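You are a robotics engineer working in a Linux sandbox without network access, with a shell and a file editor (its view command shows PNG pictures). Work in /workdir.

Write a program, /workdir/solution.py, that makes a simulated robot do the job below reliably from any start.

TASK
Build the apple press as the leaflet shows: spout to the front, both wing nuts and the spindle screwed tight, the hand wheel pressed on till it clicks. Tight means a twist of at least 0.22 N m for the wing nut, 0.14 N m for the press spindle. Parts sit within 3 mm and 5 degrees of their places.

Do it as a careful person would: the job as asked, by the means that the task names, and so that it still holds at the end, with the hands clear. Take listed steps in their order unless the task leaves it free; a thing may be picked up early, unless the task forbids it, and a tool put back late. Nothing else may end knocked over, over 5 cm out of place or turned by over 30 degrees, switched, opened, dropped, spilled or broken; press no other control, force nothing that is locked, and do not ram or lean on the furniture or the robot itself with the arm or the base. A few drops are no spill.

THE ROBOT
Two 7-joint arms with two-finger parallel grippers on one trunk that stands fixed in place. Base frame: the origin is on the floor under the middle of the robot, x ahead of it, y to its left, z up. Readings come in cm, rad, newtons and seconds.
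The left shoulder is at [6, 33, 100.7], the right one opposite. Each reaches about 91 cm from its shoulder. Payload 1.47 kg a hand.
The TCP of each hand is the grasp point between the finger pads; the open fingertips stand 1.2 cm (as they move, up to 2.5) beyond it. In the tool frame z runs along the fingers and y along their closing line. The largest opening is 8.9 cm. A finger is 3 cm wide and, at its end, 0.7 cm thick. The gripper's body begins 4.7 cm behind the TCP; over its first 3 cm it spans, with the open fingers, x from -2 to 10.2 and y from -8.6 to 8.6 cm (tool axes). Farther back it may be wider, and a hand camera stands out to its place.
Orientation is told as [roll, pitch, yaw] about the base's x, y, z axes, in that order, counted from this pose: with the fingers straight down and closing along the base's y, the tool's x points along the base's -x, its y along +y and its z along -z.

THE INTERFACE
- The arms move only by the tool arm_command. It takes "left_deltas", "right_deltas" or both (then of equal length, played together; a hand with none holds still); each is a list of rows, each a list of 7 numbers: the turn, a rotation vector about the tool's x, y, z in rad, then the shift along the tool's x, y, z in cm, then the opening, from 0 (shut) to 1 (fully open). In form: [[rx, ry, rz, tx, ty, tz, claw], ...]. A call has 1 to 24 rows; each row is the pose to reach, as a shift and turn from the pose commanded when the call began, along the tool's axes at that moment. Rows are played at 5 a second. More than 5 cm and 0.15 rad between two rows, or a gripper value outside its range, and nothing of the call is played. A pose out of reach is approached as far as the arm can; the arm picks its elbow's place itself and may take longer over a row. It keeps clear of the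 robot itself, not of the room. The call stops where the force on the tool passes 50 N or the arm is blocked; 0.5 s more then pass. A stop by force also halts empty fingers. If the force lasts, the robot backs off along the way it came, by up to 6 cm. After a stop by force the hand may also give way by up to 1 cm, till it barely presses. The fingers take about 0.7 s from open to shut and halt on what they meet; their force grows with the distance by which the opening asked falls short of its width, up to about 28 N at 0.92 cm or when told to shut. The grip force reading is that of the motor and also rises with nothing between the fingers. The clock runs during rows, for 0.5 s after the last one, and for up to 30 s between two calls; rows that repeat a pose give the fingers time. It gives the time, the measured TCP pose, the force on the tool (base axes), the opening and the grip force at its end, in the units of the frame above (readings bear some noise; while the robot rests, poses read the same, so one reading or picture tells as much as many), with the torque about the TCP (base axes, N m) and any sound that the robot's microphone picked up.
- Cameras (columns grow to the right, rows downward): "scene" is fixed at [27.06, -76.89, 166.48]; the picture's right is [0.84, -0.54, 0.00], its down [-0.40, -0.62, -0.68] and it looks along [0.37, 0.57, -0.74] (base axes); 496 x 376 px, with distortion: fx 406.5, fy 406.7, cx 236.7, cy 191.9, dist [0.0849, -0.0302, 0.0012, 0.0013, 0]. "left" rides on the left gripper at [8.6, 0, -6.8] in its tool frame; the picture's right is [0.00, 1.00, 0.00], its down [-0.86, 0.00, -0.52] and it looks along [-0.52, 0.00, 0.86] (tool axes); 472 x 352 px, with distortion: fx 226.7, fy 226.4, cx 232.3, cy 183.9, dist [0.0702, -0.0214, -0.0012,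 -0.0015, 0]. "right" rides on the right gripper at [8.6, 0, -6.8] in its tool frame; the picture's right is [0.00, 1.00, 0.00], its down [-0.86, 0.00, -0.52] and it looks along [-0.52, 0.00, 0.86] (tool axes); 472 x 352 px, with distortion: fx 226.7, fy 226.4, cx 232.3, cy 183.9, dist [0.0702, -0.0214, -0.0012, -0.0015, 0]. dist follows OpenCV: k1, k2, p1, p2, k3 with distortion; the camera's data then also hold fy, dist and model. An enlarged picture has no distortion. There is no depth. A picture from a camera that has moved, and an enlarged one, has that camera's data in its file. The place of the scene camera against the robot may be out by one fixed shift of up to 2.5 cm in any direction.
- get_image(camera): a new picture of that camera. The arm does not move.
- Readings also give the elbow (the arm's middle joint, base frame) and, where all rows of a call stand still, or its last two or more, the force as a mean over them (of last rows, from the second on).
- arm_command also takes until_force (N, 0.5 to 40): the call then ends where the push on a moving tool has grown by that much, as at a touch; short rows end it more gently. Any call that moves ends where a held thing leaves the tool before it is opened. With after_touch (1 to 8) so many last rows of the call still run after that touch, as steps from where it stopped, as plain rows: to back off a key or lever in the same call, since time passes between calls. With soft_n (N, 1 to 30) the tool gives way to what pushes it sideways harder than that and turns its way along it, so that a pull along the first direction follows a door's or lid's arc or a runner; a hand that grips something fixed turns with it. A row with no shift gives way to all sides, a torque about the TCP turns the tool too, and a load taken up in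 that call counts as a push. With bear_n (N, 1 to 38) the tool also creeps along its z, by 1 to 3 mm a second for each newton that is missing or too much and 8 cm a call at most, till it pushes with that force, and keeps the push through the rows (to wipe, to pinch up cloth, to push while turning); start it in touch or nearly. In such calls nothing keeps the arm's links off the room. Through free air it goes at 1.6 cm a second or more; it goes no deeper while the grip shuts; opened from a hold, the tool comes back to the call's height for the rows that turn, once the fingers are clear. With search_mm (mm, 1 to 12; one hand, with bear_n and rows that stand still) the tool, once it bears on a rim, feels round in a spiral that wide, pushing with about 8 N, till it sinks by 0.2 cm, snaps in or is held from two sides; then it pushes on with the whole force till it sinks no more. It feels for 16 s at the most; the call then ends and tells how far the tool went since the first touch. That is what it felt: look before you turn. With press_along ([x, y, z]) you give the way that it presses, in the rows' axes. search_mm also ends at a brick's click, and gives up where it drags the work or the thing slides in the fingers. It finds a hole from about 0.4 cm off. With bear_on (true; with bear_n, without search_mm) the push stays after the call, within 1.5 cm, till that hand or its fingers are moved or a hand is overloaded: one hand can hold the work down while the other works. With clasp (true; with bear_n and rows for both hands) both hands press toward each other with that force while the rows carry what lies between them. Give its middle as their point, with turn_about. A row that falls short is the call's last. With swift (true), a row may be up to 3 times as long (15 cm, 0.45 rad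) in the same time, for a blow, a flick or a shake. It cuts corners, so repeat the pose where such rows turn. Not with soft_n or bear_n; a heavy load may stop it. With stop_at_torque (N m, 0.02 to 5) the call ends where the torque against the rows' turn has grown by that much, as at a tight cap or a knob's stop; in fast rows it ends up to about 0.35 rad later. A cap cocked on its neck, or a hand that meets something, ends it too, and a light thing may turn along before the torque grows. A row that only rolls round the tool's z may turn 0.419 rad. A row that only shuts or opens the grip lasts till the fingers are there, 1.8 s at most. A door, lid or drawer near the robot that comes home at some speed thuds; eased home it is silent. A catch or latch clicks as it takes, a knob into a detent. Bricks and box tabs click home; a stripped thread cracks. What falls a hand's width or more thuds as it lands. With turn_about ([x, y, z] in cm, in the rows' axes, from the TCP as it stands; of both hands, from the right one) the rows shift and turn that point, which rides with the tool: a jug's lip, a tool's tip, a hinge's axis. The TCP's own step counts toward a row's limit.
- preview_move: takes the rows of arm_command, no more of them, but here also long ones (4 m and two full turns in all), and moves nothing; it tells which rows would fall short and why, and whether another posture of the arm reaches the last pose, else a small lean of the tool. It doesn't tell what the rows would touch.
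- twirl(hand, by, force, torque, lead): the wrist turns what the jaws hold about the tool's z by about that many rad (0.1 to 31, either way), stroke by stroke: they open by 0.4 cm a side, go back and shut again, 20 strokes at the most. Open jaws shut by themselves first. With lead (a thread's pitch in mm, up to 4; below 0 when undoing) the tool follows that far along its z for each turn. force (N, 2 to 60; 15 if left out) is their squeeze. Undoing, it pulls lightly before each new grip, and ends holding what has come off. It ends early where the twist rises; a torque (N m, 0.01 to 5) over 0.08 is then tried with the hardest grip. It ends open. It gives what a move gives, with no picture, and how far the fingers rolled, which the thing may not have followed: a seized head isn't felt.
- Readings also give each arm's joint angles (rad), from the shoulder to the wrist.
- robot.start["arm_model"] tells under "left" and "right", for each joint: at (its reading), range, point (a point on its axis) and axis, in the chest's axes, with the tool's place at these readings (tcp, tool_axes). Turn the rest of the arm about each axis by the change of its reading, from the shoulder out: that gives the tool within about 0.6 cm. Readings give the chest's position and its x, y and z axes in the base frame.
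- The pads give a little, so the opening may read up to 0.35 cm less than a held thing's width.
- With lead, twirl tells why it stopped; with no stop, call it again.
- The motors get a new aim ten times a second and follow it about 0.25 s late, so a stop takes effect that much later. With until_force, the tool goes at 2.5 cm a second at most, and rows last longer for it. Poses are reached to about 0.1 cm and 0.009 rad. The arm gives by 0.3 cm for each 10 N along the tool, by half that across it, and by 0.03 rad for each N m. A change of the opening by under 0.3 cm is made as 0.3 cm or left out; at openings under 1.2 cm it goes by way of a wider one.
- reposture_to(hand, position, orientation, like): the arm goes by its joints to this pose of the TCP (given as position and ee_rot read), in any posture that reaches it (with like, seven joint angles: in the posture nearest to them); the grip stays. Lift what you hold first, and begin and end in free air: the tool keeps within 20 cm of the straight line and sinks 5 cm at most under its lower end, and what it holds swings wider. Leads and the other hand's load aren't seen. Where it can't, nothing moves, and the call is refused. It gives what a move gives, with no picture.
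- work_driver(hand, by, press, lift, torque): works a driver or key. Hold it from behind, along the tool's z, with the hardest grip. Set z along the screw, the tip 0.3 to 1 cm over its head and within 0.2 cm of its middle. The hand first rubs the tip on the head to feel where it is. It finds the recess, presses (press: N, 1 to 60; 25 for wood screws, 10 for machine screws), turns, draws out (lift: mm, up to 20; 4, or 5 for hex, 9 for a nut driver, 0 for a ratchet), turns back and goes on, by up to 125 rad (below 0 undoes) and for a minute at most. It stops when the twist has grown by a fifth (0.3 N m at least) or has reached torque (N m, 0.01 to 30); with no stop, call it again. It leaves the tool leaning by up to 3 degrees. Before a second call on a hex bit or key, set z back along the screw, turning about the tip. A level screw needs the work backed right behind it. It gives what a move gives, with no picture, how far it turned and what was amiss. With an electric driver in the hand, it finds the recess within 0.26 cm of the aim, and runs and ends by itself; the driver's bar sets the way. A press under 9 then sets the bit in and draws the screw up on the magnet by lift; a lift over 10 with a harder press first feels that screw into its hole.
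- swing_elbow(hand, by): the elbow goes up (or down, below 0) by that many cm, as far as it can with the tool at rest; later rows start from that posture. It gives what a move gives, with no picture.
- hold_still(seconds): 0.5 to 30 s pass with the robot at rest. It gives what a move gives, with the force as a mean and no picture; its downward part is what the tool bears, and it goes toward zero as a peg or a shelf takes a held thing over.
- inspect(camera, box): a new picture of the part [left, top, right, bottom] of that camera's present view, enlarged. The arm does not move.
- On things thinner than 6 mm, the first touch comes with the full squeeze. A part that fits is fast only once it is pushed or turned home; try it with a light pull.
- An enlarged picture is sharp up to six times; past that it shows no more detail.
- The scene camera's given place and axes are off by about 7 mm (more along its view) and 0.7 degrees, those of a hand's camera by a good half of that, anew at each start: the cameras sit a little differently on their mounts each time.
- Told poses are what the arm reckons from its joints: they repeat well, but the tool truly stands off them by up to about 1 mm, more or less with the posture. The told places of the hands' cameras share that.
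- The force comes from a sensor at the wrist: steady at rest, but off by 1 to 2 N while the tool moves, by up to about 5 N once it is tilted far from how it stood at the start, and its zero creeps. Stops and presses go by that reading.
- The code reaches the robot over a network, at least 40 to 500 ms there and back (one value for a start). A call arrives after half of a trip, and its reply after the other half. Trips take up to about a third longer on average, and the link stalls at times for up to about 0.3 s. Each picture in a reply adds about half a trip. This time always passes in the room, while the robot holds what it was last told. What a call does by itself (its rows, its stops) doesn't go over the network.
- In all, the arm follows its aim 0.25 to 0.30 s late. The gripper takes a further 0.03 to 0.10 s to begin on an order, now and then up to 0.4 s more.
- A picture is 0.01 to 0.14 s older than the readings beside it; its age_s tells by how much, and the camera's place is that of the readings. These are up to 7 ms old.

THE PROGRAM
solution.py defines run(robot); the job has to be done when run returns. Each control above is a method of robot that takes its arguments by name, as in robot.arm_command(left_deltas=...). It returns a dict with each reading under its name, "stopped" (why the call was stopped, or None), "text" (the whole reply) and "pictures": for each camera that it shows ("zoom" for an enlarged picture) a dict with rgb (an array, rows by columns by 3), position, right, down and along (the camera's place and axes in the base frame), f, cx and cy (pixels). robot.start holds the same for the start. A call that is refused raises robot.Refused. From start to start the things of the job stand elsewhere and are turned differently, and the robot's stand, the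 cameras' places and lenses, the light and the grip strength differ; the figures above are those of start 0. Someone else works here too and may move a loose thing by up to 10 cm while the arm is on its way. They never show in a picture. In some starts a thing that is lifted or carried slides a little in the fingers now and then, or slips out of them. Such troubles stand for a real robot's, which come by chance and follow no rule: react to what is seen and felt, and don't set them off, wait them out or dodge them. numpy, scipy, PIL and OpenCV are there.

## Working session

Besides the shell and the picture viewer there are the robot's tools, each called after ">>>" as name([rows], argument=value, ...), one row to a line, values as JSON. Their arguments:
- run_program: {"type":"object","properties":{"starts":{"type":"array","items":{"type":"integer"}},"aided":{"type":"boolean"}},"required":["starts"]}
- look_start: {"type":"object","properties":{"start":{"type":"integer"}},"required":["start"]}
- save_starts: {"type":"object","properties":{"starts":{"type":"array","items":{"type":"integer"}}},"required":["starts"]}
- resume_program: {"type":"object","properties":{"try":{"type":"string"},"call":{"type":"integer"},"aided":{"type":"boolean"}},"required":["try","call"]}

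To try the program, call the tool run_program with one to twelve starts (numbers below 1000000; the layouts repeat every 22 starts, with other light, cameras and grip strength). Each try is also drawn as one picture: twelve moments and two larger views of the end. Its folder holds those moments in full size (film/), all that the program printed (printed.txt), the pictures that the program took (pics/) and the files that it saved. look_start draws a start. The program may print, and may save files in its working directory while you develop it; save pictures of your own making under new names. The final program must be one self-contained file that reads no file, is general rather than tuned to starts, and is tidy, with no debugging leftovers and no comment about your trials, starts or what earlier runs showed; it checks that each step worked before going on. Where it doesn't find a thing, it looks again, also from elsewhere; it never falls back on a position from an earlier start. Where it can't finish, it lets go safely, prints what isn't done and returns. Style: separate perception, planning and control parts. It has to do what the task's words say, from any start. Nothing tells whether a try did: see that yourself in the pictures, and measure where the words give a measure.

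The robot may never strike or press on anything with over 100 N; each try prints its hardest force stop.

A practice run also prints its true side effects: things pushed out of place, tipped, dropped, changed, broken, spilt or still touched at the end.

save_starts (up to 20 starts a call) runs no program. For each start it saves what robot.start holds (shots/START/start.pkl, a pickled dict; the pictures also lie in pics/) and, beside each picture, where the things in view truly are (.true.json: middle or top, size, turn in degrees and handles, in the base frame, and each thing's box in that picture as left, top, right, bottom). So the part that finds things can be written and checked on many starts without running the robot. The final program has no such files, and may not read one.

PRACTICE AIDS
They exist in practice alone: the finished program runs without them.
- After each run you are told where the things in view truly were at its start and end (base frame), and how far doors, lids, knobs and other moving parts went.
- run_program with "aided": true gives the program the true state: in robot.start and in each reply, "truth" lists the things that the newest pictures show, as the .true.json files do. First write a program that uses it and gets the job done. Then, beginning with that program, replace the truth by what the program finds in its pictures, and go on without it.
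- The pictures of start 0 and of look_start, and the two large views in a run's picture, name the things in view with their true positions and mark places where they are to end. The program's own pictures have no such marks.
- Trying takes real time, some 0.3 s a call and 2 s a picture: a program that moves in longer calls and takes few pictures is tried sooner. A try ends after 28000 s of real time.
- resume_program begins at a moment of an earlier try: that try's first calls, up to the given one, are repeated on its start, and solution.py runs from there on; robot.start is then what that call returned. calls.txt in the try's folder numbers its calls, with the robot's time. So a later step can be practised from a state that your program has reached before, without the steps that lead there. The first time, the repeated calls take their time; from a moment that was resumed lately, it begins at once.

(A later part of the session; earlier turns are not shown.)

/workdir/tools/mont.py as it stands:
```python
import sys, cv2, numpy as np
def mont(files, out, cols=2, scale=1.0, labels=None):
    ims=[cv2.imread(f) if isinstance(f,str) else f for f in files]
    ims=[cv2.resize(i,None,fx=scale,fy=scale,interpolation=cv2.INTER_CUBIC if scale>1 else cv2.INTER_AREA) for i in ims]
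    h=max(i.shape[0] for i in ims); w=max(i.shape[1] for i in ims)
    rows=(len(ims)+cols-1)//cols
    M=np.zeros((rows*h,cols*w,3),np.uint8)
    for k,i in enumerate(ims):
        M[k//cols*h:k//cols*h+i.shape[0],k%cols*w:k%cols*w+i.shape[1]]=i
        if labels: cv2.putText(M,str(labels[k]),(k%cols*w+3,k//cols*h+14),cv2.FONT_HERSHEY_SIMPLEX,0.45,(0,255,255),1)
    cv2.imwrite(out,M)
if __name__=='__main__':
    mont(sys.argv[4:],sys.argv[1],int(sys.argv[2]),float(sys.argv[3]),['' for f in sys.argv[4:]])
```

```bash
cd /workdir; cat src/f_planning.py
```

```text
# ======================================================================================
# Planning: grips, places and routes
# ======================================================================================

FAR = 3.0
LEAST_CLEARANCE = 0.12
ROOMY, TIGHT = (0.8, 0.45), (0.8, 0.45, LEAST_CLEARANCE)
TRANSIT_CLEARANCE = 1.3
HOVER = 1.5
LOOSE_HEIGHT = 8.0
LAST_TURN = 1.0


class Trouble(Exception):
    """Something did not go as planned; the step may be tried again."""


class Lost(Trouble):
    """A thing is not where it was thought to be."""

    def __init__(self, thing, how="is not where it was"):
        super().__init__("the %s %s" % (thing.kind.name, how))
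        self.thing = thing


@dataclass
class Scene:
    """What is known of the room: the table's height and outline, and the things on it."""
    level: float = 74.0
    table: Solid = None
    things: list = field(default_factory=list)

    def of(self, name, placed=None):
        return [t for t in self.things if t.kind.name == name and placed in (None, t.placed)]

    def one(self, name):
        if not self.of(name):
            raise Trouble("the %s is missing" % name)
        return self.of(name)[0]

    def lacks(self, kind):
        return kind.count - len(self.of(kind.name))

    def guests(self, host):
        """All that stands in or on a thing."""
        return [guest for thing in self.things if thing.host is host for guest in [thing] + self.guests(thing)]

    def move(self, thing, pose):
        """Gives a thing a new pose, and takes its guests along."""
        change = pose @ inv(thing.pose)
        for moved in [thing] + self.guests(thing):
            moved.pose = change @ moved.pose


def clearance(balls, obstacles, level=-np.inf):
    """Per set of balls, the least distance to the obstacles and the table, up to FAR."""
    flat = balls.reshape(-1, 4)
    if not len(flat):
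        return np.zeros(balls.shape[:-2])
    centres, radii = flat[:, :3], flat[:, 3]
    least = np.minimum(FAR, centres[:, 2] - radii - level)
    low, high = (centres - radii[:, None]).min(0), (centres + radii[:, None]).max(0)
    for shape, pose in obstacles:
        middle = apply(pose, shape.middle)
        if np.linalg.norm(middle - np.clip(middle, low, high)) > shape.extent + FAR:
            continue
        local = apply(inv(pose), centres)
        near = np.flatnonzero((np.abs(local - shape.middle) - shape.half).max(1) - radii < least)
        if len(near):
            least[near] = np.minimum(least[near], shape.distance(local[near]) - radii[near])
    return least.reshape(balls.shape[:-1]).min(-1)


def hand_with(opening, load=None):
    """The balls of the hand and of what it holds; `load` is (shape, its pose in the tool frame)."""
    balls = hand_balls(round(min(opening, FULL_OPENING), 1))
    if load is None:
        return balls
    points = apply(load[1], thinned(load[0].points, 400))
    return np.vstack([balls, np.pad(points, ((0, 0), (0, 1)))])


@dataclass
class Grip:
    """The tool's pose in a part's frame while the jaws are shut on one of its sites."""
    tool: np.ndarray
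    site: Site
    cost: float


@functools.lru_cache(None)
def grips_of(name):
    kind, grips = KINDS[name], []
    for site in kind.sites:
        steps = int(site.askew / (7.5 * DEG) + 0.01)
        for tilt, (rank, depth), offset in itertools.product(
                7.5 * DEG * np.arange(-steps, steps + 1), enumerate(site.depths), site.offsets):
            tool = (site.at @ turn(y=tilt) @ shift(-np.sign(tilt) * offset, 0, fingertip(site.width) - depth)
                    @ turn(y=PI))
            balls = carried(tool, hand_with(site.width + 0.5))
            if (tilt or not offset) and clearance(balls, [(kind.shape, EYE)]) > LEAST_CLEARANCE:
                grips += [Grip(tool @ flip, site, site.cost + 0.5 * rank + abs(offset)) for flip in turns(2)]
    return grips


@dataclass
class Berth:
    """A pose in which a part stays put. It goes in and out along the vertical, over the length `entry`.

    `host` is the thing that fixes that pose, and `upright` asks for a tool that points straight down.
    A part that is let go leaning falls into the pose `fallen`.
    """
    pose: np.ndarray
    entry: float = 0.0
    host: Thing = None
    upright: bool = False
    fallen: np.ndarray = None

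    @property
    def rest(self):
        return self.pose if self.fallen is None else self.fallen


@dataclass
class Hold:
    """How a hand takes a part from a berth or leaves it there; the open hand comes and goes along `away`."""
    hand: str
    grip: Grip
    tool: np.ndarray
    joints: np.ndarray
    opening: float
    away: np.ndarray

    @property
    def part(self):
        return self.tool @ inv(self.grip.tool)

    @property
    def standoff(self):
        return shift(*self.away) @ self.tool


class Holds:
    """All the ways in which the hands reach a part in one berth. Collisions are checked on demand."""

    STANDOFF = 5.0

    def __init__(self, arms, scene, thing, berth, banned=()):
        self.arms, self.level, self.berth = arms, scene.level, berth
        self.others, self.itself = bodies(scene.things, [thing]), [(thing.kind.shape, berth.pose)]
        self.grips = grips_of(thing.kind.name)
        tools = berth.pose @ np.array(thing.kind.twins)[:, None] @ np.array([g.tool for g in self.grips])
        index = np.tile(np.arange(len(self.grips)), len(thing.kind.twins))
        tools = tools.reshape(-1, 4, 4)
        tilt = np.arccos(np.clip(-tools[:, 2, 2], -1, 1))
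        sight = np.arccos(-(tools @ CAMERA_MOUNT)[:, 2, 2].clip(-1, 1))
        cost = (np.array([g.cost for g in self.grips])[index] + 0.5 * (tilt / (30 * DEG)) ** 2
                + 2.0 * ramp(sight, 40 * DEG, 80 * DEG))
        keep = np.flatnonzero(tilt < (2.5 if berth.upright else 62) * DEG)
        columns = []
        for number, (hand, arm) in enumerate(arms.items()):
            joints, good = arm.solve(tools[keep])
            for tool in (tool for other, tool in banned if other == hand):
                good &= (np.abs(tools[keep] - tool)[:, :3].max(1) > (0.7, 0.7, 0.1, 2.0)).any(1)
            raised = joints.copy()
            raised[good], good[good] = arm.solve(shifted(tools[keep][good], UP * (berth.entry + 3.0)), joints[good])
            good &= np.abs(raised - joints).max(1) < 0.3 + 0.06 * berth.entry
            _, headroom = arm.solve(shifted(tools[keep][good], UP * (berth.entry + 10.0)), raised[good])
            rows = keep[good]
            strain = np.maximum(arm.strain(joints[good]), arm.strain(raised[good])) + 1.5 * ~headroom
            columns.append((number * len(self.grips) + index[rows], tools[rows], joints[good], cost[rows] + strain))
        self.keys, self.tools, self.joints, self.costs = (np.concatenate(c) for c in zip(*columns))
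        self.checked = {}

    def cheapest(self):
        """Per pair of hand and grip: the least cost that is not yet ruled out, and the row that has it."""
        costs, rows = np.full(len(self.arms) * len(self.grips), np.inf), np.zeros(len(self.arms) * len(self.grips), int)
        order = np.argsort(-self.costs, kind="stable")
        costs[self.keys[order]], rows[self.keys[order]] = self.costs[order], order
        return costs, rows

    def check(self, row):
        """The hold of a row, or None if the hand would touch something; the row's cost is brought up to date."""
        if row not in self.checked:
            self.checked[row], extra = self._checked(row)
            self.costs[row] += extra
        return self.checked[row]

    def _checked(self, row):
        number, index = divmod(self.keys[row], len(self.grips))
        hand, grip, tool, joints = list(self.arms)[number], self.grips[index], self.tools[row], self.joints[row]
        arm, width = self.arms[hand], grip.site.width
        rises = np.arange(0, self.berth.entry + HOVER, 0.7)[:, None] * UP
        shut = carried(shifted(tool, rises), hand_with(width))
        if (clearance(shut[0], self.others, self.level) < LEAST_CLEARANCE
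                or clearance(arm.forearm(joints[None]), self.others, self.level)[0] < 0.5):
            return None, np.inf
        room = clearance(shut, self.others).min()
        if room < LEAST_CLEARANCE:
            return None, np.inf
        best, cost = None, np.inf
        ways = [-tool[:3, 2]] + ([UP, unit(UP - tool[:3, 2])] if tool[2, 2] > -0.99 else [])
        for (rank, play), (turned, way) in itertools.product(enumerate((2.4, 1.4, 0.7)), enumerate(ways)):
            least = 0.35 * rank + 0.3 * turned
            if least >= cost:
                continue
            opening, away = min(width + play, FULL_OPENING), self.STANDOFF * way
            balls = carried(shifted(tool, np.linspace(0, 1, 8)[:, None] ** 1.3 * away), hand_with(opening))
            side = min(room, clearance(balls, self.others).min())
            value = least + 2.5 * ramp(side, 0.9, LEAST_CLEARANCE)
            if (value < cost and min(side, clearance(balls, self.itself, self.level).min()) > LEAST_CLEARANCE
                    and reaches_along(arm, joints, tool, away)):
                best, cost = Hold(hand, grip, tool, joints, opening, away), value
        return best, cost

    def best(self):
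        """The cheapest hold that is free."""
        while len(self.costs) and np.isfinite(self.costs.min()):
            row = np.argmin(self.costs)
            if row in self.checked:
                return self.checked[row]
            self.check(row)
        return None


def reaches_along(arm, joints, tool, offset):
    """Whether the arm can shift the tool by an offset without a great change of posture."""
    ends, good = arm.solve(shifted(tool, offset), joints)
    return good[0] and np.abs(ends[0] - joints).max() < 0.15 + 0.06 * np.linalg.norm(offset)


def room_at(arm, postures, balls, obstacles, floor):
    """Per posture, the clearance of the hand and the forearm."""
    tools = arm.chain(postures)[0]
    return clearance(np.concatenate([carried(tools, balls), arm.forearm(postures)], 1), obstacles, floor)


def swing_is_free(arm, first, last, balls, obstacles, floor):
    """Whether all joints can turn at once from one posture to another."""
    count = 3 + int(np.abs(last - first) @ (65, 65, 55, 55, 35, 35, 14) / 1.5)
    postures = np.linspace(first, last, count)
    return all(room_at(arm, part, balls, obstacles, floor).min() > TRANSIT_CLEARANCE
               for part in (postures[count // 2:][:1], postures[::6], postures))


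@dataclass
class Move:
    """One hand takes a part from one berth to another without changing its grip."""
    take: Hold
    leave: Hold
    source: Berth
    target: Berth
    cost: float


def direct_move(source, target, limit=np.inf):
    """The cheapest move between two sets of holds, if one costs less than the limit."""
    while True:
        (first, first_rows), (second, second_rows) = source.cheapest(), target.cheapest()
        total = first + second
        keys = np.argsort(total)[:12]
        if total[keys[0]] >= limit:
            return None
        rows = first_rows[keys[0]], second_rows[keys[0]]
        if rows[0] in source.checked and rows[1] in target.checked:
            return Move(source.checked[rows[0]], target.checked[rows[1]], source.berth, target.berth, total[keys[0]])
        for key in keys[total[keys] < min(limit, total[keys[0]] + 0.5)]:
            if source.check(first_rows[key]):
                target.check(second_rows[key])


class Planner:
    """Chooses grips, places for a change of grip, and routes through the scene."""

    GOOD_COST, REGRIP_COST = 7.0, 4.5

    def __init__(self, arms, scene):
        self.arms, self.scene, self.banned = arms, scene, []

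    def holds(self, thing, berth):
        return Holds(self.arms, self.scene, thing, berth, self.banned)

    def berth_of(self, thing):
        """Where a part is now, and how far it has to rise to come free."""
        points, others = apply(thing.pose, thing.kind.shape.points), bodies(self.scene.things, [thing])
        lowest = points[:, 2].min()
        tops = [solid.corners @ pose[2, :3] + pose[2, 3] for shape, pose in others for solid in shape.solids
                if solid.distance(apply(inv(pose), points[points[:, 2] < lowest + 0.3])).min() < 0.1]
        return Berth(thing.pose, max([0.0] + [top.max() - lowest for top in tops]), thing.host)

    def spots(self, thing, keep_out=(), per_turn=2):
        """Free berths on the table, or in its rack or holder, where a part can be set down; the roomiest first."""
        scene, kind, found = self.scene, thing.kind, []
        others = bodies(scene.things, [thing]) + list(keep_out)
        cells = lattice(2.0, 100, 100, 0) + UP * scene.level
        radii = np.array([np.linalg.norm(cells[:, :2] - arm.shoulder[:2], axis=1) for arm in self.arms.values()])
        keep = (radii.min(0) < 70) & (scene.table.distance(cells) < -0.5)
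        cells, radii = cells[keep], radii[:, keep]
        for stance, period, lean in [(*entry, None) for entry in kind.steady] + [(EYE, 2 * PI, lean) for lean in kind.tipped]:
            for yaw in np.arange(0, max(period, 0.1) - 0.01, min(max(period, 0.1), PI / 6)):
                pose = turn(z=yaw) @ stance
                middle = apply(pose, kind.shape.middle)
                pose = shift(-middle[0], -middle[1]) @ pose
                points = apply(pose, thinned(kind.shape.points, 120)) + cells[:, None]
                room = clearance(np.pad(points, ((0, 0), (0, 0), (0, 1))), others)
                inside = scene.table.distance(points.reshape(-1, 3)).reshape(len(cells), -1).max(1) < 0
                around = clearance(np.pad(cells + 3 * UP, ((0, 0), (0, 1)), constant_values=5.0)[:, None], others)
                travel = np.linalg.norm(cells - thing.middle, axis=1)
                for radius in radii:
                    cost = (2 * ramp(room, FAR, 1.0) + 0.2 * (FAR - around) + 0.012 * travel
                            + ramp(np.abs(radius - 58), 4, 12) + np.where(inside & (room > 1.0) & (radius < 70), 0, np.inf))
                    for _ in range(per_turn):
                        k = np.argmin(cost)
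                        if np.isfinite(cost[k]):
                            rest = shift(*cells[k]) @ pose
                            found.append((cost[k], Berth(rest) if lean is None else Berth(rest @ lean, fallen=rest)))
                        cost[np.linalg.norm(cells - cells[k], axis=1) < 9] = np.inf
        for host, pose in sockets(kind, scene.things):
            depth = apply(host.pose, host.kind.shape.points)[:, 2].max() - pose[2, 3]
            if host is not thing.host and not overlaps(kind.shape, shift(z=depth) @ pose, others, 0.1):
                found.append((0.5, Berth(pose, depth, host)))
        return sorted(found, key=lambda entry: entry[0])

    def routable(self, thing, plan):
        """The move that `plan` gives, planned anew till the loaded hand has a route for it, a roomy one if possible."""
        banned = len(self.banned)
< truncated lines 329-343 >
...old, berth in zip(holds, (move.source, move.target))]
        ends = [(pose, arm.solve(pose, hold.joints)[0][0], balls) for hold, pose in zip(holds, poses)]
        with contextlib.suppress(Trouble):
            self.route(move.take.hand, *ends, [thing], roomy)
            return None
        obstacles, floor = bodies(self.scene.things, [thing]), self.scene.level + LOOSE_HEIGHT
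        headroom = [max([pose[2, 3] for _, pose, _ in self.exits(arm, end, balls, obstacles, floor, ROOMY)], default=0)
                    for end in ends]
        return holds[np.argmin(headroom)]

    def ban(self, hold):
        self.banned.append((hold.hand, hold.tool))

    @contextlib.contextmanager
    def on_trial(self, hold):
        """Bans a hold if there is trouble with it."""
        try:
            yield
        except Trouble:
            self.ban(hold)
            raise

    def easiest(self, things, goal):
        """Which of several equal parts is the easiest to bring to the goal."""
        if len(things) == 1:
            return things[0]
        target, best, cost = self.holds(things[0], goal), None, np.inf
        sources = {thing: self.holds(thing, self.berth_of(thing)) for thing in things}
        for thing, source in sources.items():
            move = direct_move(source, target, cost)
            if move:
                best, cost = thing, move.cost
        return best or min(things, key=lambda t: (sources[t].best() is None, np.linalg.norm(t.middle - goal.pose[:3, 3])))

    def next_move(self, thing, goal):
        """The first move of the cheapest way to the goal that has at most two changes of grip."""
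        source, target = self.holds(thing, self.berth_of(thing)), self.holds(thing, goal)
        best = direct_move(source, target)
        cost = best.cost if best else np.inf
        if cost < self.GOOD_COST or not source.best() or not target.best():
            return best
        onward, reached = [], []
        for price, berth in self.spots(thing):
            stop = self.holds(thing, berth)
            allowed = cost - price - self.REGRIP_COST
            rest = stop if berth.fallen is None else self.holds(thing, Berth(berth.fallen))
            second = direct_move(rest, target, allowed)
            first = direct_move(source, stop, allowed - (second.cost if second else 0))
            if first and second:
                best, cost = first, first.cost + second.cost + price + self.REGRIP_COST
            elif first or second:
                (reached if first else onward).append(((first or second).cost + price, rest if first else stop, first))
            if cost < 1.5 * self.GOOD_COST + self.REGRIP_COST and len(onward) + len(reached) > 8:
                break
        reached, onward = (sorted(stops, key=lambda entry: entry[0])[:20] for stops in (reached, onward))
        for (before, stop, first), (after, next_stop, _) in itertools.product(reached, onward):
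            middle = direct_move(stop, next_stop, cost - before - after - 2 * self.REGRIP_COST)
            if middle:
                best, cost = first, before + after + middle.cost + 2 * self.REGRIP_COST
        return best

    def move_aside(self, thing, keep_out):
        """A move that puts a part on a free spot of the table, away from the given bodies."""
        source, best, cost = self.holds(thing, self.berth_of(thing)), None, np.inf
        for price, berth in self.spots(thing, keep_out)[:60]:
            lying = tilt_of(berth.rest) > 0.5
            move = direct_move(source, self.holds(thing, berth), cost - price - 3 * lying)
            if move:
                best, cost = move, move.cost + price + 3 * lying
        return best

    def turning_hold(self, thing, seat, site=0):
        """A hold from straight above on one of a screw's sites, which stays free while the screw goes down to its seat."""
        drop = thing.pose[2, 3] - seat[2, 3]
        holds = self.holds(thing, Berth(shift(z=-drop) @ thing.pose, drop, upright=True))
        centred = np.array([grip.site is thing.kind.sites[site] and abs(grip.tool[2, 2]) > 0.999 for grip in holds.grips])
        holds.costs[~centred[holds.keys % len(holds.grips)]] = np.inf
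        for number, arm in enumerate(self.arms.values()):
            rows = holds.keys // len(holds.grips) == number
            rolled, good = arm.solve(holds.tools[rows] @ turn(z=LAST_TURN), holds.joints[rows])
            holds.costs[rows] += arm.strain(rolled) + 5.0 * ~good
        hold = holds.best()
        if hold is None:
            raise Trouble("no hold from which to turn the " + thing.kind.name)
        return replace(hold, tool=shift(z=drop) @ hold.tool)

    def free_ground(self, hand, tool, balls, but):
        """A tool pose just over a free part of the table, leaning as the tool does now, and its posture."""
        scene, arm = self.scene, self.arms[hand]
        low = carried(tool, balls)
        height = tool[2, 3] - (low[:, 2] - low[:, 3]).min() + scene.level + 2 * HOVER
        cells = lattice(4.0, 100, 100, 0) + UP * height
        cells = cells[scene.table.distance(cells) < -7]
        poses = np.vstack([shifted(spin @ shift(*-tool[:3, 3]) @ tool, cells) for spin in turns(6)])
        joints, good = arm.solve(poses)
        poses, joints = poses[good], joints[good]
        lowered, good = arm.solve(shifted(poses, -3 * HOVER * UP), joints)
        room = np.where(good, room_at(arm, lowered, balls, bodies(scene.things, but), -np.inf), 0)
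        if not (room > 1.0).any():
            raise Trouble("no free place on the table")
        k = np.argmin(np.where(room > 1.0, arm.strain(joints) - room + 0.02 * np.linalg.norm((poses - tool)[:, :3, 3], axis=1), np.inf))
        return poses[k], joints[k]

    def exits(self, arm, end, later_balls, obstacles, floor, margins):
        """Ends of straight ways from a pose to where the later balls, too, are in free air, as (length, pose, joints).

        The ways keep the first of the margins that any of them can keep. Roomy ones end well before they have to.
        """
        def is_free(pose):
            return clearance(carried(pose, later_balls), obstacles, floor) > TRANSIT_CLEARANCE + 0.1

        @functools.cache
        def course(number):
            poses = shifted(tool, lengths[:, None] * ways[number])
            postures, good = arm.solve(poses, joints)
            room = clearance(np.concatenate([carried(poses, balls), arm.forearm(postures)], 1), obstacles, self.scene.level)
            return poses, postures, np.where(good & (np.abs(np.diff(postures, axis=0, prepend=[joints])).max(1) < 0.08), room, -np.inf)

        (tool, joints, balls), lengths = end, np.arange(0.5, 24, 0.5)
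        inward = unit((arm.shoulder - tool[:3, 3]) * (1, 1, 0))
        ways = unit([UP, UP + 0.35 * inward, UP - tool[:3, 2], UP + inward, -tool[:3, 2], 0.3 * UP + inward]
                    + [(x, y, 1) for x, y in polygon(0.2, 8)])
        start = clearance(carried(tool, balls), obstacles, self.scene.level)
        found = [(0.0, tool, joints)] if is_free(tool) else []
        for margin, numbers in itertools.product(margins, (range(6), range(6, len(ways)))):
            for number in numbers:
                poses, postures, room = course(number)
                last = np.logical_and.accumulate(room > min(margin, start - 0.08)).sum() - (4 if margins is ROOMY else 1)
                found += [(lengths[k] + 0.8 * number, poses[k], postures[k]) for k in (3, 7, 13, 19, 27, 35, last)
                          if 0 <= k <= last and room[k] > TRANSIT_CLEARANCE + 0.1 and is_free(poses[k])]
            if found:
                break
        return sorted(found, key=lambda entry: entry[0])

    def route(self, hand, start, goal, but=(), roomy=False):
        """A straight way out, postures to swing through, and the pose from which the goal is reached straight.

        Start and goal are each given as (tool pose, joints, balls of the hand). If it can, the route stays above all
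        loose things, wherever they may stand by now; a roomy route has to, and passes nothing narrowly.
        """
        arm, obstacles = self.arms[hand], bodies(self.scene.things, but)
        balls = start[2] if start[2] is goal[2] else np.vstack([start[2], goal[2]])
        for floor in self.scene.level + np.array([LOOSE_HEIGHT] if roomy else [LOOSE_HEIGHT, 0]):
            outs = self.exits(arm, start, balls, obstacles, floor, ROOMY if roomy else TIGHT + (-0.4,))
            ins = self.exits(arm, goal, balls, obstacles, floor, ROOMY if roomy else TIGHT)
            for out, into in sorted(itertools.product(outs, ins), key=lambda pair: pair[0][0] + pair[1][0])[:300]:
                if swing_is_free(arm, out[2], into[2], balls, obstacles, floor):
                    return out[1], [out[2], into[2]], into[1]
            for out, into in itertools.product(outs[::-1][:4], ins[::-1][:4]):
                high = (out[2] + into[2]) / 2
                high[1:6] = -0.35, 0, 1.9, 0, 1.2
                if all(swing_is_free(arm, end[2], high, balls, obstacles, floor) for end in (out, into)):
                    return out[1], [out[2], high, into[2]], into[1]
        raise Trouble("no free route for the %s hand" % hand)

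    def viewpoints(self, hand, point, distance, balls):
        """Free tool poses from which the hand's camera looks at a point, as (cost, yaw, pose, joints)."""
        arm, poses, views = self.arms[hand], [], []
        for yaw, bearing, lean in itertools.product(np.arange(0, 360, 20) * DEG, np.arange(0, 360, 90) * DEG, (0, 15, 30)):
            if lean or not bearing:
                camera = turn(z=yaw + bearing) @ turn(x=lean * DEG) @ turn(z=-bearing) @ FLIP
                poses.append(shift(*point) @ camera @ shift(z=-distance) @ inv(CAMERA_MOUNT))
                views.append((lean, yaw))
        poses = np.array(poses)
        joints, good = arm.solve(poses)
        good[good] = room_at(arm, joints[good], balls, bodies(self.scene.things), self.scene.level + LOOSE_HEIGHT) > 2.5
        costs = arm.strain(joints) + np.array(views)[:, 0] / 25
        return sorted(((costs[k], views[k][1], poses[k], joints[k]) for k in np.flatnonzero(good)), key=lambda e: e[0])


def posts_of(base):
    return apply(base, [(-POST_X, 0, 0), (POST_X, 0, 0)])


def dragged(base, post, offset):
    """The poses of the base while one post is pulled along; the other post trails behind it."""
    posts, poses = posts_of(base), []
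    for lead in np.linspace(posts[post], posts[post] + offset, 2 + int(np.linalg.norm(offset)))[1:]:
        posts[1 - post], posts[post] = lead + 2 * POST_X * unit(posts[1 - post] - lead), lead
        across = posts[1] - posts[0]
        poses.append(shift(*posts.mean(0)) @ turn(z=np.arctan2(across[1], across[0])))
    return poses


class Walk:
    """Plans how the base is pulled, post by post, to where a hand can work straight down on all its screws."""

    ROD_REACH, MIDDLE_REACH = 66.0, 63.5

    def __init__(self, planner):
        self.planner, self.scene, self.base = planner, planner.scene, planner.scene.one("base")
        rim = self.base.kind.shape.solids[0].outline
        rim = np.vstack([spread(a, b, 1.0) for a, b in zip(rim, np.roll(rim, -1, axis=0))])
        self.rim = np.column_stack([rim, np.full(len(rim), 1.0), np.zeros(len(rim))])
        self.target = self.base.pose

    def shortfall(self, poses):
        """How much farther out the base stands than is comfortable."""
        shoulders = np.array([arm.shoulder[:2] for arm in self.planner.arms.values()])
        places = poses[..., None, :2, 3] + np.array([[-POST_X], [0], [POST_X]]) * poses[..., None, :2, 0]
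        radii = np.linalg.norm(places[..., None, :] - shoulders, axis=-1).min(-1)
        return (radii - (self.ROD_REACH, self.MIDDLE_REACH, self.ROD_REACH)).max(-1)

    def room(self, poses, things):
        return clearance(carried(np.array(poses), self.rim), bodies(things, [self.base]))

    def next_pull(self, base, things, lengths):
        """The post to pull next and how far, as long a step as the things in the way allow."""
        errors = posts_of(self.target) - posts_of(base)
        sizes, least = np.linalg.norm(errors, axis=1), min(0.5, self.room([base], things)[0] - 0.1)
        for post, length in itertools.product(np.argsort(-sizes), lengths):
            offset = unit(errors[post]) * min(length, sizes[post])
            if sizes[post] > 0.8 and self.room(dragged(base, post, offset), things).min() > least:
                return post, offset
        return None

    def plan(self):
        """Chooses where the base is to stand, and gives the poses through which it passes."""
        base, fixed = self.base.pose, [t for t in self.scene.things if not t.kind.sites]
        steps = lattice(1.0, 22, 12, 9)
        poses = shifted(np.array([base @ turn(z=10 * DEG * k) for k in range(-9, 10)])[steps[:, 2].astype(int) + 9],
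                        steps * (1, 1, 0))
        costs = np.linalg.norm(steps * (1, 1, 2.5), axis=1) + 8 * np.maximum(self.shortfall(poses) + 0.7, 0)
        order = np.argsort(costs)[:1500]
        poses, costs = poses[order], costs[order]
        rims = carried(poses, self.rim)[..., :3]
        overhang = self.scene.table.distance(rims.reshape(-1, 3)).reshape(len(poses), -1).max(1)
        costs += np.where((overhang < 1.0) & (self.room(poses, fixed) > 1.5), 0, np.inf)
        for thing in self.scene.things:
            costs += ramp(self.room(poses, [thing]), 2.5, 1.5) * (0.6 * thing.kind.shape.extent if thing.kind.name != "beam" else 0)
        for k in np.argsort(costs)[:30]:
            self.target, way = poses[k], [base]
            while len(way) < 120 and (pull := self.next_pull(way[-1], fixed, (3.0, 1.5))):
                way += dragged(way[-1], *pull)
            if gap(way[-1], self.target)[0] < 1.2:
                return way
        self.target = base
        return [base]

    def hold(self, post, offset):
        """A hold on a post from which the arm can pull it by the offset."""
        holds = self.planner.holds(self.base, Berth(self.base.pose))
        near = np.linalg.norm((holds.tools[:, :3, 3] - posts_of(self.base.pose)[post])[:, :2], axis=1) < POST_X
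        holds.costs[~near] = np.inf
        holds.costs += 0.8 * np.abs(holds.tools[:, :3, 0] @ unit(offset))
        while hold := holds.best():
            arm = self.planner.arms[hold.hand]
            balls = carried(shifted(hold.tool, np.linspace(0, 1, 6)[:, None] * offset), hand_with(hold.opening))
            if (reaches_along(arm, hold.joints, hold.tool, offset) and reaches_along(arm, hold.joints, hold.tool, offset + hold.away)
                    and clearance(balls, holds.others).min() > 1.0
                    and clearance(carried(hold.tool, hand_with(hold.opening)[hand_with(hold.opening)[:, 3] > 0]), holds.itself) > 0.8):
                return hold
            holds.costs[np.argmin(holds.costs)] = np.inf
        raise Trouble("no hold on a post of the base")
```

```bash
cd /workdir; cat src/b_parts.py; cat tools/env.py; cat tools/ends.py; ls runs/051_start44 | head -50
```

```text
# ======================================================================================
# Catalogue: the parts of the press and the hand
# ======================================================================================

POST_X, POST_TOP, ROD_TOP, BASE_TOP = 10.76, 9.5, 17.9, 1.29
PAN_FLOOR, DISC_FACE, DISC_TOP, SLOT_RADIUS, SLOT_FLOOR = 0.4, 1.8, 3.2, 4.9, 0.6
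STAVE_LENGTH, SPACER_LENGTH, BEAM_TOP, BUSH_TOP = 7.5, 4.0, 2.4, 3.2
THREAD_LENGTH, COLLAR_TOP, PIN_TOP, HOLDER_FLOOR = 5.4, 7.0, 8.22, 0.5
HOOP_RECESS, HUB_TOP = 1.4, 2.6
BEAM_LEVEL, NUT_SLIDE, SPINDLE_SLIDE, SNAP_DEPTH = POST_TOP + SPACER_LENGTH, 1.25, 4.4, 0.12
FLIP = turn(x=PI)


@dataclass
class Site:
    """A place where the jaws can close on a part: across the y of `at`, coming along its -z or askew of it.

    The fingertips reach one of the `depths` beyond it; askew, the pads may stand off sideways by `offsets`.
    With `sink`, they are lowered that much more, so as to sweep the table as they shut.
    """
    at: np.ndarray
    width: float
    depths: tuple
    cost: float = 0.0
    askew: float = 90 * DEG
    offsets: tuple = (0, 0.5, 0.95)
    sink: float = 0.0


@dataclass
class Kind:
    """A kind of thing.

    `stances` are the ways it can rest on the table, each with the range of yaws that change its outline much;
    `spins` are turns about its own axis that show only in details, and `twins` are turns that leave it the same.
    `tipped` lists leaning poses from which it falls upright when it is let go.
    """
    name: str
    shape: Shape
    colour: str
    stances: list
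    twins: list = field(default_factory=lambda: [EYE])
    sites: list = field(default_factory=list)
    count: int = 1
    spins: list = field(default_factory=list)
    tipped: list = field(default_factory=list)

    @property
    def steady(self):
        """The stances in which it may be set down for a while, each with the range of yaws that differ."""
        return {"pan": [(EYE, 2 * PI)], "hoop": [(EYE, PI)], "disc": [(EYE, PI / 4)], "plate": self.stances[:1],
                "spacer": self.stances[:1], "stave": self.stances[:1], "nut": self.stances[:1]}.get(self.name, self.stances)


def turns(count, flips=False):
    return [turn(z=2 * PI * k / count) @ flip for k in range(count) for flip in ([EYE, flips] if flips is not False else [EYE])]


def spins(period, step=3):
    return [turn(z=a * DEG) for a in np.arange(0, period, step)]


def on_side(height, lean=0.0):
    return shift(z=height) @ turn(x=PI / 2 - lean)


def base_kind():
    solids = [Solid("green", 0, BASE_TOP, outline=rectangle(13, 9.5, 1.95, 5), bevel=(0, 0.15))]
    for side in (-1, 1):
        post = shift(side * POST_X)
        solids += [Solid("green", BASE_TOP, 1.9, 1.19, bevel=(0, 0.3), at=post),
                   Solid("steel", BASE_TOP, POST_TOP, 0.9, at=post), Solid("steel", POST_TOP, ROD_TOP, 0.37, at=post)]
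        solids += [Solid("green", BASE_TOP, 2.47, 0.46, bevel=(0, 0.3), at=shift(side * x, y))
                   for x, y in ((1.52, -8.55), (7.1, 4.97))]
    label = line_mark(rectangle(3.0, 1.13), BASE_TOP, 0.2, shift(8.54, -7.84))
    sites = [Site(shift(side * POST_X, 0, POST_TOP - 1.2) @ spin, 1.8, (1.4,), 0.0, 45 * DEG, (0,))
             for side in (-1, 1) for spin in turns(24)[:12]]
    return Kind("base", Shape(solids, 0.4, [label]), "green", [(EYE, PI)], sites=sites, spins=turns(2))


def pan_kind():
    solids = [Solid("white", 0, 2.19, 8.0, 7.69), Solid("blue", 2.19, 2.4, 8.0, 7.69),
              Solid("white", PAN_FLOOR, 1.1, 0.8, bevel=(0, 0.2)),
              Solid("white", 7.9, 11.2, 0.6, at=shift(z=0.84) @ turn(x=PI / 2))]
    shape = Shape(solids + [Solid("white", 0, PAN_FLOOR, 7.9)], 0.4, drawn=solids)
    sites = [Site(spin @ shift(0, 7.77, 1.5), 0.47, (0.85, 0.6, 0.35), askew=40 * DEG) for spin in turns(24)]
    sites += [Site(shift(0, -10.8, 0.84) @ turn(z=PI / 2), 1.2, (0.5,), 30.0, 40 * DEG, (0,))]
    return Kind("pan", shape, "blue", [(EYE, 0)], sites=sites, spins=spins(360))


def slot(k):
    return turn(z=k * PI / 4) @ shift(0, SLOT_RADIUS, SLOT_FLOOR)


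def disc_kind():
    solids = [Solid("wood", 0, DISC_FACE, 6.3, bevel=(0, 0.08)), Solid("wood", DISC_FACE, DISC_TOP, 1.58, bevel=(0, 0.1))]
    slots = [line_mark(rectangle(1.62, 0.42), DISC_FACE - SLOT_FLOOR, 0.25, slot(k)) for k in range(8)]
    sites = [Site(shift(z=2.55) @ turn(z=k * PI / 12), 3.16, (0.6, 0.35), askew=45 * DEG) for k in range(3)]
    return Kind("disc", Shape(solids, 0.3, slots), "wood", [(EYE, 0)], turns(8), sites, spins=spins(45))


def stave_kind():
    twins = turns(2, about((0, 0, STAVE_LENGTH / 2), FLIP))
    end = edge_rows(spread((1.57, -0.3, 0.03), (1.57, 0.3, 0.03), 0.15), (0, 1, 0), (1, 0, 0), -UP, True)
    shape = Shape([Solid("wood", 0, STAVE_LENGTH, outline=rectangle(1.6, 0.4, 0.1), bevel=(0.1, 0.1))], 0.2,
                  [moved_rows(twin, end) for twin in twins])
    sites = [Site(shift(z=6.3), 0.8, (1.0, 0.5)),
             Site(shift(z=6.4) @ turn(z=PI / 2), 3.2, (0.9, 0.4, 0.1), 0.8, offsets=(0, 0.5, -0.8, -1.2))]
    stances = [(on_side(0.4), PI), (on_side(1.6) @ turn(z=PI / 2), PI), (EYE, PI)]
    return Kind("stave", shape, "wood", stances, twins, sites, 8)


def hoop_kind():
    wall, flange = Solid("red", 0, 1.62, 6.02, 5.8), Solid("red", HOOP_RECESS, 1.62, 6.0, 4.7)
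    lugs = [Solid("red", 0.2, 1.4, outline=rectangle(0.8, 1.05, 0.1), bevel=(0.08, 0.08), at=spin @ shift(0, 6.75)) for spin in turns(2)]
    opening = flange.edges(0.3)
    opening = opening[(np.hypot(opening[:, 0], opening[:, 1]) < 5) & (opening[:, 12] > 0)]
    shape = Shape([wall, flange] + lugs, 0.3, [opening], [Solid("red", 0, 1.62, 6.02)] + lugs)
    sites = [Site(shift(0, y, 1.0) @ turn(z=PI / 2), 1.6, (0.8, 0.5, 0.25), 0.5, 50 * DEG) for y in (7.1, 7.7)]
    sites += [Site(turn(z=a * DEG) @ shift(0, 5.34, 1.0), 1.45, (0.8, 0.4), 3.0, 50 * DEG) for a in range(30, 151, 15)]
    return Kind("hoop", shape, "red", [(EYE, 0)], turns(2), sites, spins=spins(180))


def plate_kind():
    solids = [Solid("wood", 0, 1.18, 4.35, bevel=(0.1, 0.1)), Solid("wood", 1.18, 6.1, 1.59, bevel=(0, 0.2)),
              Solid("steel", 6.1, 6.2, 1.04)]
    return Kind("plate", Shape(solids, 0.25), "wood", [(EYE, 0), (on_side(3.92, 29.5 * DEG) @ shift(z=-0.3), 2 * PI)],
                turns(24), [Site(shift(z=4.8), 3.18, (1.3, 0.7))])


def spacer_kind():
    ends = [round_mark(0.54, 0, 0.15, at) for at in (shift(z=SPACER_LENGTH), FLIP)]
    shape = Shape([Solid("brass", 0, SPACER_LENGTH, 1.09)], 0.15, ends)
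    return Kind("spacer", shape, "brass", [(EYE, 0), (on_side(1.09), PI)],
                turns(24, about((0, 0, SPACER_LENGTH / 2), FLIP)),
                [Site(shift(z=3.0), 2.18, (1.0, 0.5), offsets=(0, 0.5, -0.7))], 2)


def beam_kind():
    solids = [block("green", (-12.6, 12.6), (-1.7, 1.7), (0, BEAM_TOP)), Solid("brass", BEAM_TOP, BUSH_TOP, 1.4)]
    marks = [round_mark(0.65, BUSH_TOP, 0.2)]
    marks += [round_mark(r, BEAM_TOP, 0.2, shift(side * POST_X)) for side in (-1, 1) for r in (0.7, 0.41)]
    return Kind("beam", Shape(solids, 0.35, marks), "green", [(EYE, PI)], turns(2),
                [Site(shift(z=1.5), 3.4, (1.2, 0.7), askew=40 * DEG)])


def nut_kind():
    wing = [(0.8, 0.27), (1.95, 0.77), (2.25, 1.87), (1.72, 2.24), (0.8, 1.37)]
    solids = [Solid("steel", 0, 1.32, 0.9, 0.52)]
    solids += [Solid("steel", -0.17, 0.17, outline=wing, at=spin @ turn(x=PI / 2)) for spin in turns(2)]
    rolls = [turn(z=-17.5 * DEG), turn(z=17.5 * DEG)]
    sites = [Site(shift(z=1.87) @ turn(z=PI / 2), 4.5, (1.2, 0.7, 0.5, 0.35), offsets=(0, 0.5, -0.5, -0.7, -0.9))]
    sites += [Site(roll @ shift(z=2.2) @ turn(z=PI / 2) @ turn(y=side * PI / 2), 4.4, (0.74,), 2.0, 0, sink=0.4)
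              for roll in rolls for side in (-1, 1)]
    sites += [Site(shift(z=1.32), 1.8, (0.85,), 30.0, 0)]
    stances = [(EYE, PI)] + [(on_side(0.9) @ roll, 2 * PI) for roll in [EYE] + rolls]
    return Kind("nut", Shape(solids, 0.1), "steel", stances, turns(2), sites, 2, tipped=[about((0, 0.9, 0), turn(x=-32 * DEG))])


def spindle_kind():
    solids = [Solid("steel", 0, THREAD_LENGTH, 0.56, bevel=(0.2, 0)),
              Solid("steel", THREAD_LENGTH, COLLAR_TOP, outline=polygon(1.4, 12), at=turn(z=PI / 12)),
              Solid("steel", COLLAR_TOP, PIN_TOP, 0.49, bevel=(0, 0.12))]
    around = np.pad(polygon(1.0, 16), ((0, 0), (0, 1)))
    ridges = [edge_rows(0.6 * around + UP * z, np.cross(UP, around), around, around, True) for z in np.arange(0.2, 5.1, 0.3)]
    sites = [Site(shift(z=COLLAR_TOP - 0.8), 2.7, (0.9, 0.5), offsets=(0, 0.5, -0.5, -0.9)),
             Site(shift(z=COLLAR_TOP + 0.75), 0.98, (0.5,), 1.5, offsets=(0, 1.2)),
             Site(shift(z=THREAD_LENGTH - 1.7), 1.16, (0.5,), 2.0, offsets=(0, -0.9))]
    stances = [(on_side(0.55, 8.5 * DEG), 2 * PI)]
    return Kind("spindle", Shape(solids, 0.15, ridges), "steel", stances, turns(12), sites, spins=spins(30, 5))


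def wheel_kind():
    solids = [Solid("red", 0, 1.0, 4.57, 3.77, bevel=(0.23, 0.23)), Solid("red", 0, HUB_TOP, 1.3, bevel=(0, 0.23))]
    solids += [Solid("red", 1.2, 3.9, 0.3, at=spin @ shift(z=0.55) @ turn(y=PI / 2)) for spin in turns(5)]
    sites = [Site(shift(z=1.8) @ turn(z=k * 14.4 * DEG), 2.6, (0.7, 0.4), askew=45 * DEG) for k in range(5)]
    return Kind("wheel", Shape(solids, 0.25), "red", [(EYE, 0)], turns(5), sites, spins=spins(72, 4))


def rack_slots(rack):
    return [rack @ shift(4.6 * (i - 1.5), y, 0.6) for i in range(4) for y in (-3.2, 3.2)]


KINDS = {kind.name: kind for kind in (
    base_kind(), beam_kind(), pan_kind(), disc_kind(), hoop_kind(), wheel_kind(), plate_kind(),
    Kind("rack", Shape([block("brown", (-9.5, 9.5), (-5, 5), (0, 1.8))], 0.4), "brown", [(EYE, PI)], turns(2)),
    stave_kind(),
    Kind("holder", Shape([Solid("brown", 0, 2.8, 2.2)], 0.2, [round_mark(0.65, 2.8, 0.2)]), "brown", [(EYE, 0)]),
    spacer_kind(), spindle_kind(), nut_kind())}

FULL_OPENING = 8.88
CAMERA_MOUNT = shift(8.63, 0, -6.8) @ turn(y=-31.25 * DEG) @ turn(z=PI / 2)


def fingertip(opening):
    """How far the fingertips stand beyond the TCP; the linkage carries them forward as it shuts."""
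    return np.sqrt(5.5 ** 2 - (opening / 2 - 0.893) ** 2) - 2.97


@functools.lru_cache(None)
def finger_outline(opening):
    """The two fingers as the hand's camera sees them, in the tool frame."""
    tip, solids = fingertip(opening) - 0.04, []
    for side in turns(2):
        at = side @ shift(0, opening / 2, tip) @ turn(x=-PI / 2)
        solids += [Solid("black", 0, 0.23, outline=rectangle(1.51, 1.876, 0.284, 3) + (0, 1.95), bevel=(0.05, 0), at=at),
                   Solid("black", 0.23, 0.705, outline=rectangle(1.584, 1.95, 0.334, 3) + (0, 1.95), at=at),
                   Solid("black", 0.705, 1.36, outline=rectangle(0.857, 2, 0.686, 4) + (0, 2.8), at=at)]
    shape = Shape(solids, 0.12)
    shape.edges = shape.edges[shape.edges[:, 2] > tip - 2.9]
    shape.edges[:, 12] = 0
    return shape


@functools.lru_cache(None)
def finger_screen(opening):
    """Blocks that cover all that the fingers hide in the hand's picture, in the tool frame."""
    tip, y, solids = fingertip(opening), opening / 2, []
    for side in turns(2):
        solids += [block("black", (-1.65, 1.65), (y - 0.03, y + 0.8), (tip - 4.0, tip + 0.05), side),
                   block("black", (-0.95, 0.95), (y, y + 1.45), (tip - 4.0, tip - 0.7), side),
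                   block("black", (-1.6, 1.6), (y - 0.1, y + 2.0), (tip - 6.0, tip - 3.8), side),
                   block("black", (-1.6, 1.6), (0.5 * y - 0.3, y + 5.0), (tip - 9.0, tip - 4.8), side)]
    return Shape(solids, 3.0, drawn=[])


@functools.lru_cache(None)
def hand_balls(opening):
    """Balls (x, y, z, radius) that cover the hand, in the tool frame; those on the pads have no radius."""
    tip, y = fingertip(opening), opening / 2
    pad = [(x, tip - d) for x in np.linspace(-1.55, 1.55, 6) for d in np.arange(0, 4, 0.62)]
    pad = [(0.92 * x, z - 0.1) if abs(x) > 1.5 and z == tip else (x, z) for x, z in pad]
    half = [(x, y + out, z, 0) for x, z in pad for out in (0, 0.7)]
    half += [(x, y + 1.36, tip - d, 0) for x in (-0.7, 0, 0.7) for d in np.arange(1.0, 4.2, 0.6)]
    knuckle, elbow = np.array([y + 1.1, tip - 4.7]), np.array([0.8 * y + 4.3, tip - 6.7 - 0.25 * y])
    links = np.vstack([np.linspace(knuckle, elbow, 7), np.linspace(elbow, (4.5, -8.5), 4)])
    half += [(x, *p, 0.75) for p in links for x in (-0.4, 0.4)]
    half += [(x, *p, 0.7) for p in np.linspace(knuckle, (1.8, -5.2), 5) for x in (-0.8, 0.8)]
    half += [(x * (1.2 + 0.16 * d), side * (4.1 - 0.06 * d), -5.7 - d, 1.0) for d in np.arange(0, 10, 1.5)
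             for x, side in ((-1, 0.15), (-1, 0.5), (-1, 0.9), (0, 1), (1, 0.9), (1, 0.5), (1, 0.15), (0, 0.3))]
    half += [(x, side, -5.1, 0.6) for x in (-1.6, 0, 1.6) for side in (0.3, 1.0, 1.7, 2.4, 3.1)]
    half = np.array(half)
    rest = [(9.2, 0, -8.1, 2.0), (-4.4, 0, -11.9, 2.6), (0, 0, -17, 4.4), (0, 0, -21, 4.4), (0, 0, -24.5, 4.6)]
    rest += [(*p, 1.0) for p in np.linspace((8, 0, -9), (3, 0, -12.2), 5)]
    return np.vstack([half, half * (1, -1, 1, 1), rest])
import os,sys,glob,json,pickle,time; os.environ['OMP_NUM_THREADS']='1'; os.environ['OPENBLAS_NUM_THREADS']='1'
sys.path.insert(0,'/workdir/tools')
for _f in sorted(glob.glob('/workdir/src/[a-z]_*.py')): exec(compile(open(_f).read(),_f,'exec'))
cv2.setNumThreads(1); np.set_printoptions(suppress=True,linewidth=200,precision=3)
from mont import mont
def load(run,n):
    d=pickle.load(open(glob.glob(f'/workdir/runs/{run}/v{n:03d}.pkl')[0],'rb')); d['pic']=list(d['pictures'].values())[0]; return d
def toolpose(d):
    h=d['hand']; T=shift(*d[h+'_position']); T[:3,:3]=Rotation.from_euler('xyz',d[h+'_ee_rot']).as_matrix()@np.diag([-1,1,-1]); return T
def truth(s):
    T={}
    for c in('scene','left','right'):
        for t in json.load(open(f'/workdir/shots/{s}/pics/000_{c}.true.json'))['things']: T[(t['name'],tuple(t['centre']))]=t
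    out=[]
    for t in T.values():
        n=t['name'].split()[-1]; P=shift(*t['centre'][:2],t['foot_top_z'][0])@turn(z=t['yaw']*DEG)
        out.append((n,P@shift(0,1.6) if n=='pan' else P))
    return out
def draw(v,items,sc=1.0,col=(0,255,0)):
    im=cv2.resize(np.clip(v.rgb[:,:,::-1],0,255).astype('u1'),None,fx=sc,fy=sc,interpolation=cv2.INTER_CUBIC)
    for sh,po in items:
        P,_=v.contour(sh,po,[o for o in items if o[1] is not po])
        for x,y in (v.project(P)+.5)*sc-.5: cv2.circle(im,(int(round(x*16)),int(round(y*16))),9,col,-1,cv2.LINE_AA,4)
    return im
def vload(run,n):
    d=pickle.load(open(glob.glob(f'/workdir/runs/{run}*/v{n:04d}.pkl')[0],'rb'))
    v=View(d,d['tool']@d['mount'],[(finger_screen(round(d['width'],1)),d['tool'])],1.0,d['distance']); v.d=d
    v.rgb=v.rgb*np.float32(d['balance']); v.things=[Thing(KINDS[k],p,pl) for k,p,pl in d['things']]; return v
def bgr(v,gamma=1.0): return (255*(np.clip(v.rgb[:,:,::-1],0,255)/255)**gamma).astype('u1')
def sload(run,tag):
    st=pickle.load(open(glob.glob(f'/workdir/runs/{run}*/state_{tag}.pkl')[0],'rb'))
    s0=st['start']; chest=frame(s0['chest position'],s0['chest axes'])
    arms={n:Arm(s0['arm_model'][n],chest) for n in('right','left')}
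    sc=Scene(st['level'],Solid('table',0,200,outline=st['table']),[Thing(KINDS[k],p,pl) for k,p,pl in st['things']])
    for t,k in zip(sc.things,st.get('hosts',[])): t.host=None if k is None else sc.things[k]
    return Planner(arms,sc),sc
def chain(pl,thing,goal):
    for k in range(4):
        t=time.time(); m=pl.next_move(thing,goal)
        if m is None: print('  NONE %.1fs'%(time.time()-t)); return False
        print('  c%.1f %s w%.1f t%.0f>%.0f'%(m.cost,m.take.hand,m.take.grip.site.width,180-tilt_of(m.take.tool)/DEG,180-tilt_of(m.leave.tool)/DEG),m.leave.part[:3,3].round(1),'tilt %.0f'%(tilt_of(m.leave.part)/DEG),m.target is goal,'%.1fs'%(time.time()-t))
        thing.pose,thing.host=m.leave.part,m.target.host
        if m.target is goal: return True
def survey_views(run,small=True):
    d=glob.glob(f'/workdir/runs/{run}*')[0]; st=pickle.load(open(d+'/state_found.pkl','rb')); out=[]
    for k,f in enumerate(sorted(glob.glob(d+'/pics/*_zoom.json'),key=lambda f:int(os.path.basename(f).split('_')[0]))[6:21]):
        if (k%3!=0)!=small: continue
        j=json.load(open(f)); j['rgb']=cv2.imread(f[:-4]+'png')[:,:,::-1]; mount,bal,_=st['hands'][STATIONS[k//3][0]]
        tool=frame(j['position'],[j['right'],j['down'],j['along']]); u,_,w=np.linalg.svd(tool[:3,:3]); tool[:3,:3]=u@w; tool=tool@inv(CAMERA_MOUNT)
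        out.append(View(j,tool@mount,[(finger_screen(8.9),tool)],bal))
    return out
import sys,glob,pickle,numpy as np
def report(T,name):
    get=lambda k:[t for t in T if t['name'].split()[-1]==k]
    if not get('base'): print(name,'no base'); return
    b=get('base')[0]; c=np.array(b['centre'][:2]); yaw=b['yaw']
    w=lambda a,p:(a+p/2)%p-p/2
    out=[]
    for k,per in (('pan',360),('disc',45),('hoop',180),('plate',0),('beam',180)):
        for t in get(k):
            p=np.array(t['centre'][:2]); a=np.radians(t['yaw'])
            if k=='pan': p=p+1.6*np.array([-np.sin(a),np.cos(a)])
            out.append('%s %.2f%s'%(k,np.linalg.norm(p-c),' %+.0f'%w(t['yaw']-yaw,per) if per else ''))
    ideal=c+4.9*np.array([(np.cos(a),np.sin(a)) for a in np.radians(yaw+45*np.arange(8))])
    e=[np.linalg.norm(ideal-t['centre'][:2],axis=1).min() for t in get('stave')]
    sp=c+10.76*np.array([(np.cos(a),np.sin(a)) for a in np.radians(yaw+180*np.arange(2))])
    s=[np.linalg.norm(sp-t['centre'][:2],axis=1).min() for t in get('spacer')]
    print(name,'; '.join(out),'; staves(%d) max %.2f mean %.2f tilt %s; spacers %s'%(len(e),max(e+[0]),np.mean(e+[0][:not e]),max([t.get('tilt',0) for t in get('stave')]+[0]),np.round(s,2)))
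if __name__=='__main__':
  for a in sys.argv[1:]:
    for d in sorted(glob.glob('/workdir/runs/%s*'%a)):
        report(pickle.load(open(sorted(glob.glob(d+'/v*.pkl'))[-1],'rb'))['truth'],d.split('/')[-1])
calls.txt
film
film.png
full.txt
log.txt
o0098_fit_beam.jpg
o0103_held_beam.jpg
o0108_held_beam.jpg
o0113_fit_beam.jpg
o0118_fit_nut.jpg
o0123_held_nut.jpg
o0130_held_nut.jpg
o0135_fit_nut.jpg
o0142_fit_base.jpg
o0152_fit_base.jpg
o0156_fit_base.jpg
o0165_fit_base.jpg
o0172_fit_base.jpg
o0181_fit_base.jpg
o0188_fit_pan.jpg
o0193_held_pan.jpg
o0197_held_pan.jpg
o0202_fit_pan.jpg
o0206_fit_pan.jpg
o0211_held_pan.jpg
o0216_held_pan.jpg
o0217_fit_base.jpg
o0222_fit_pan.jpg
o0231_compare.jpg
o0231_fit_base.jpg
o0237_fit_pan.jpg
o0246_compare.jpg
o0246_fit_base.jpg
o0249_fit_pan.jpg
o0258_compare.jpg
o0258_fit_base.jpg
o0264_fit_disc.jpg
o0269_held_disc.jpg
o0274_held_disc.jpg
o0275_fit_pan.jpg
o0280_fit_disc.jpg
o0283_compare.jpg
o0283_fit_base.jpg
o0286_fit_disc.jpg
o0295_compare.jpg
o0295_fit_base.jpg
o0298_fit_stave.jpg
o0303_held_stave.jpg
o0307_held_stave.jpg
o0308_fit_disc.jpg
```

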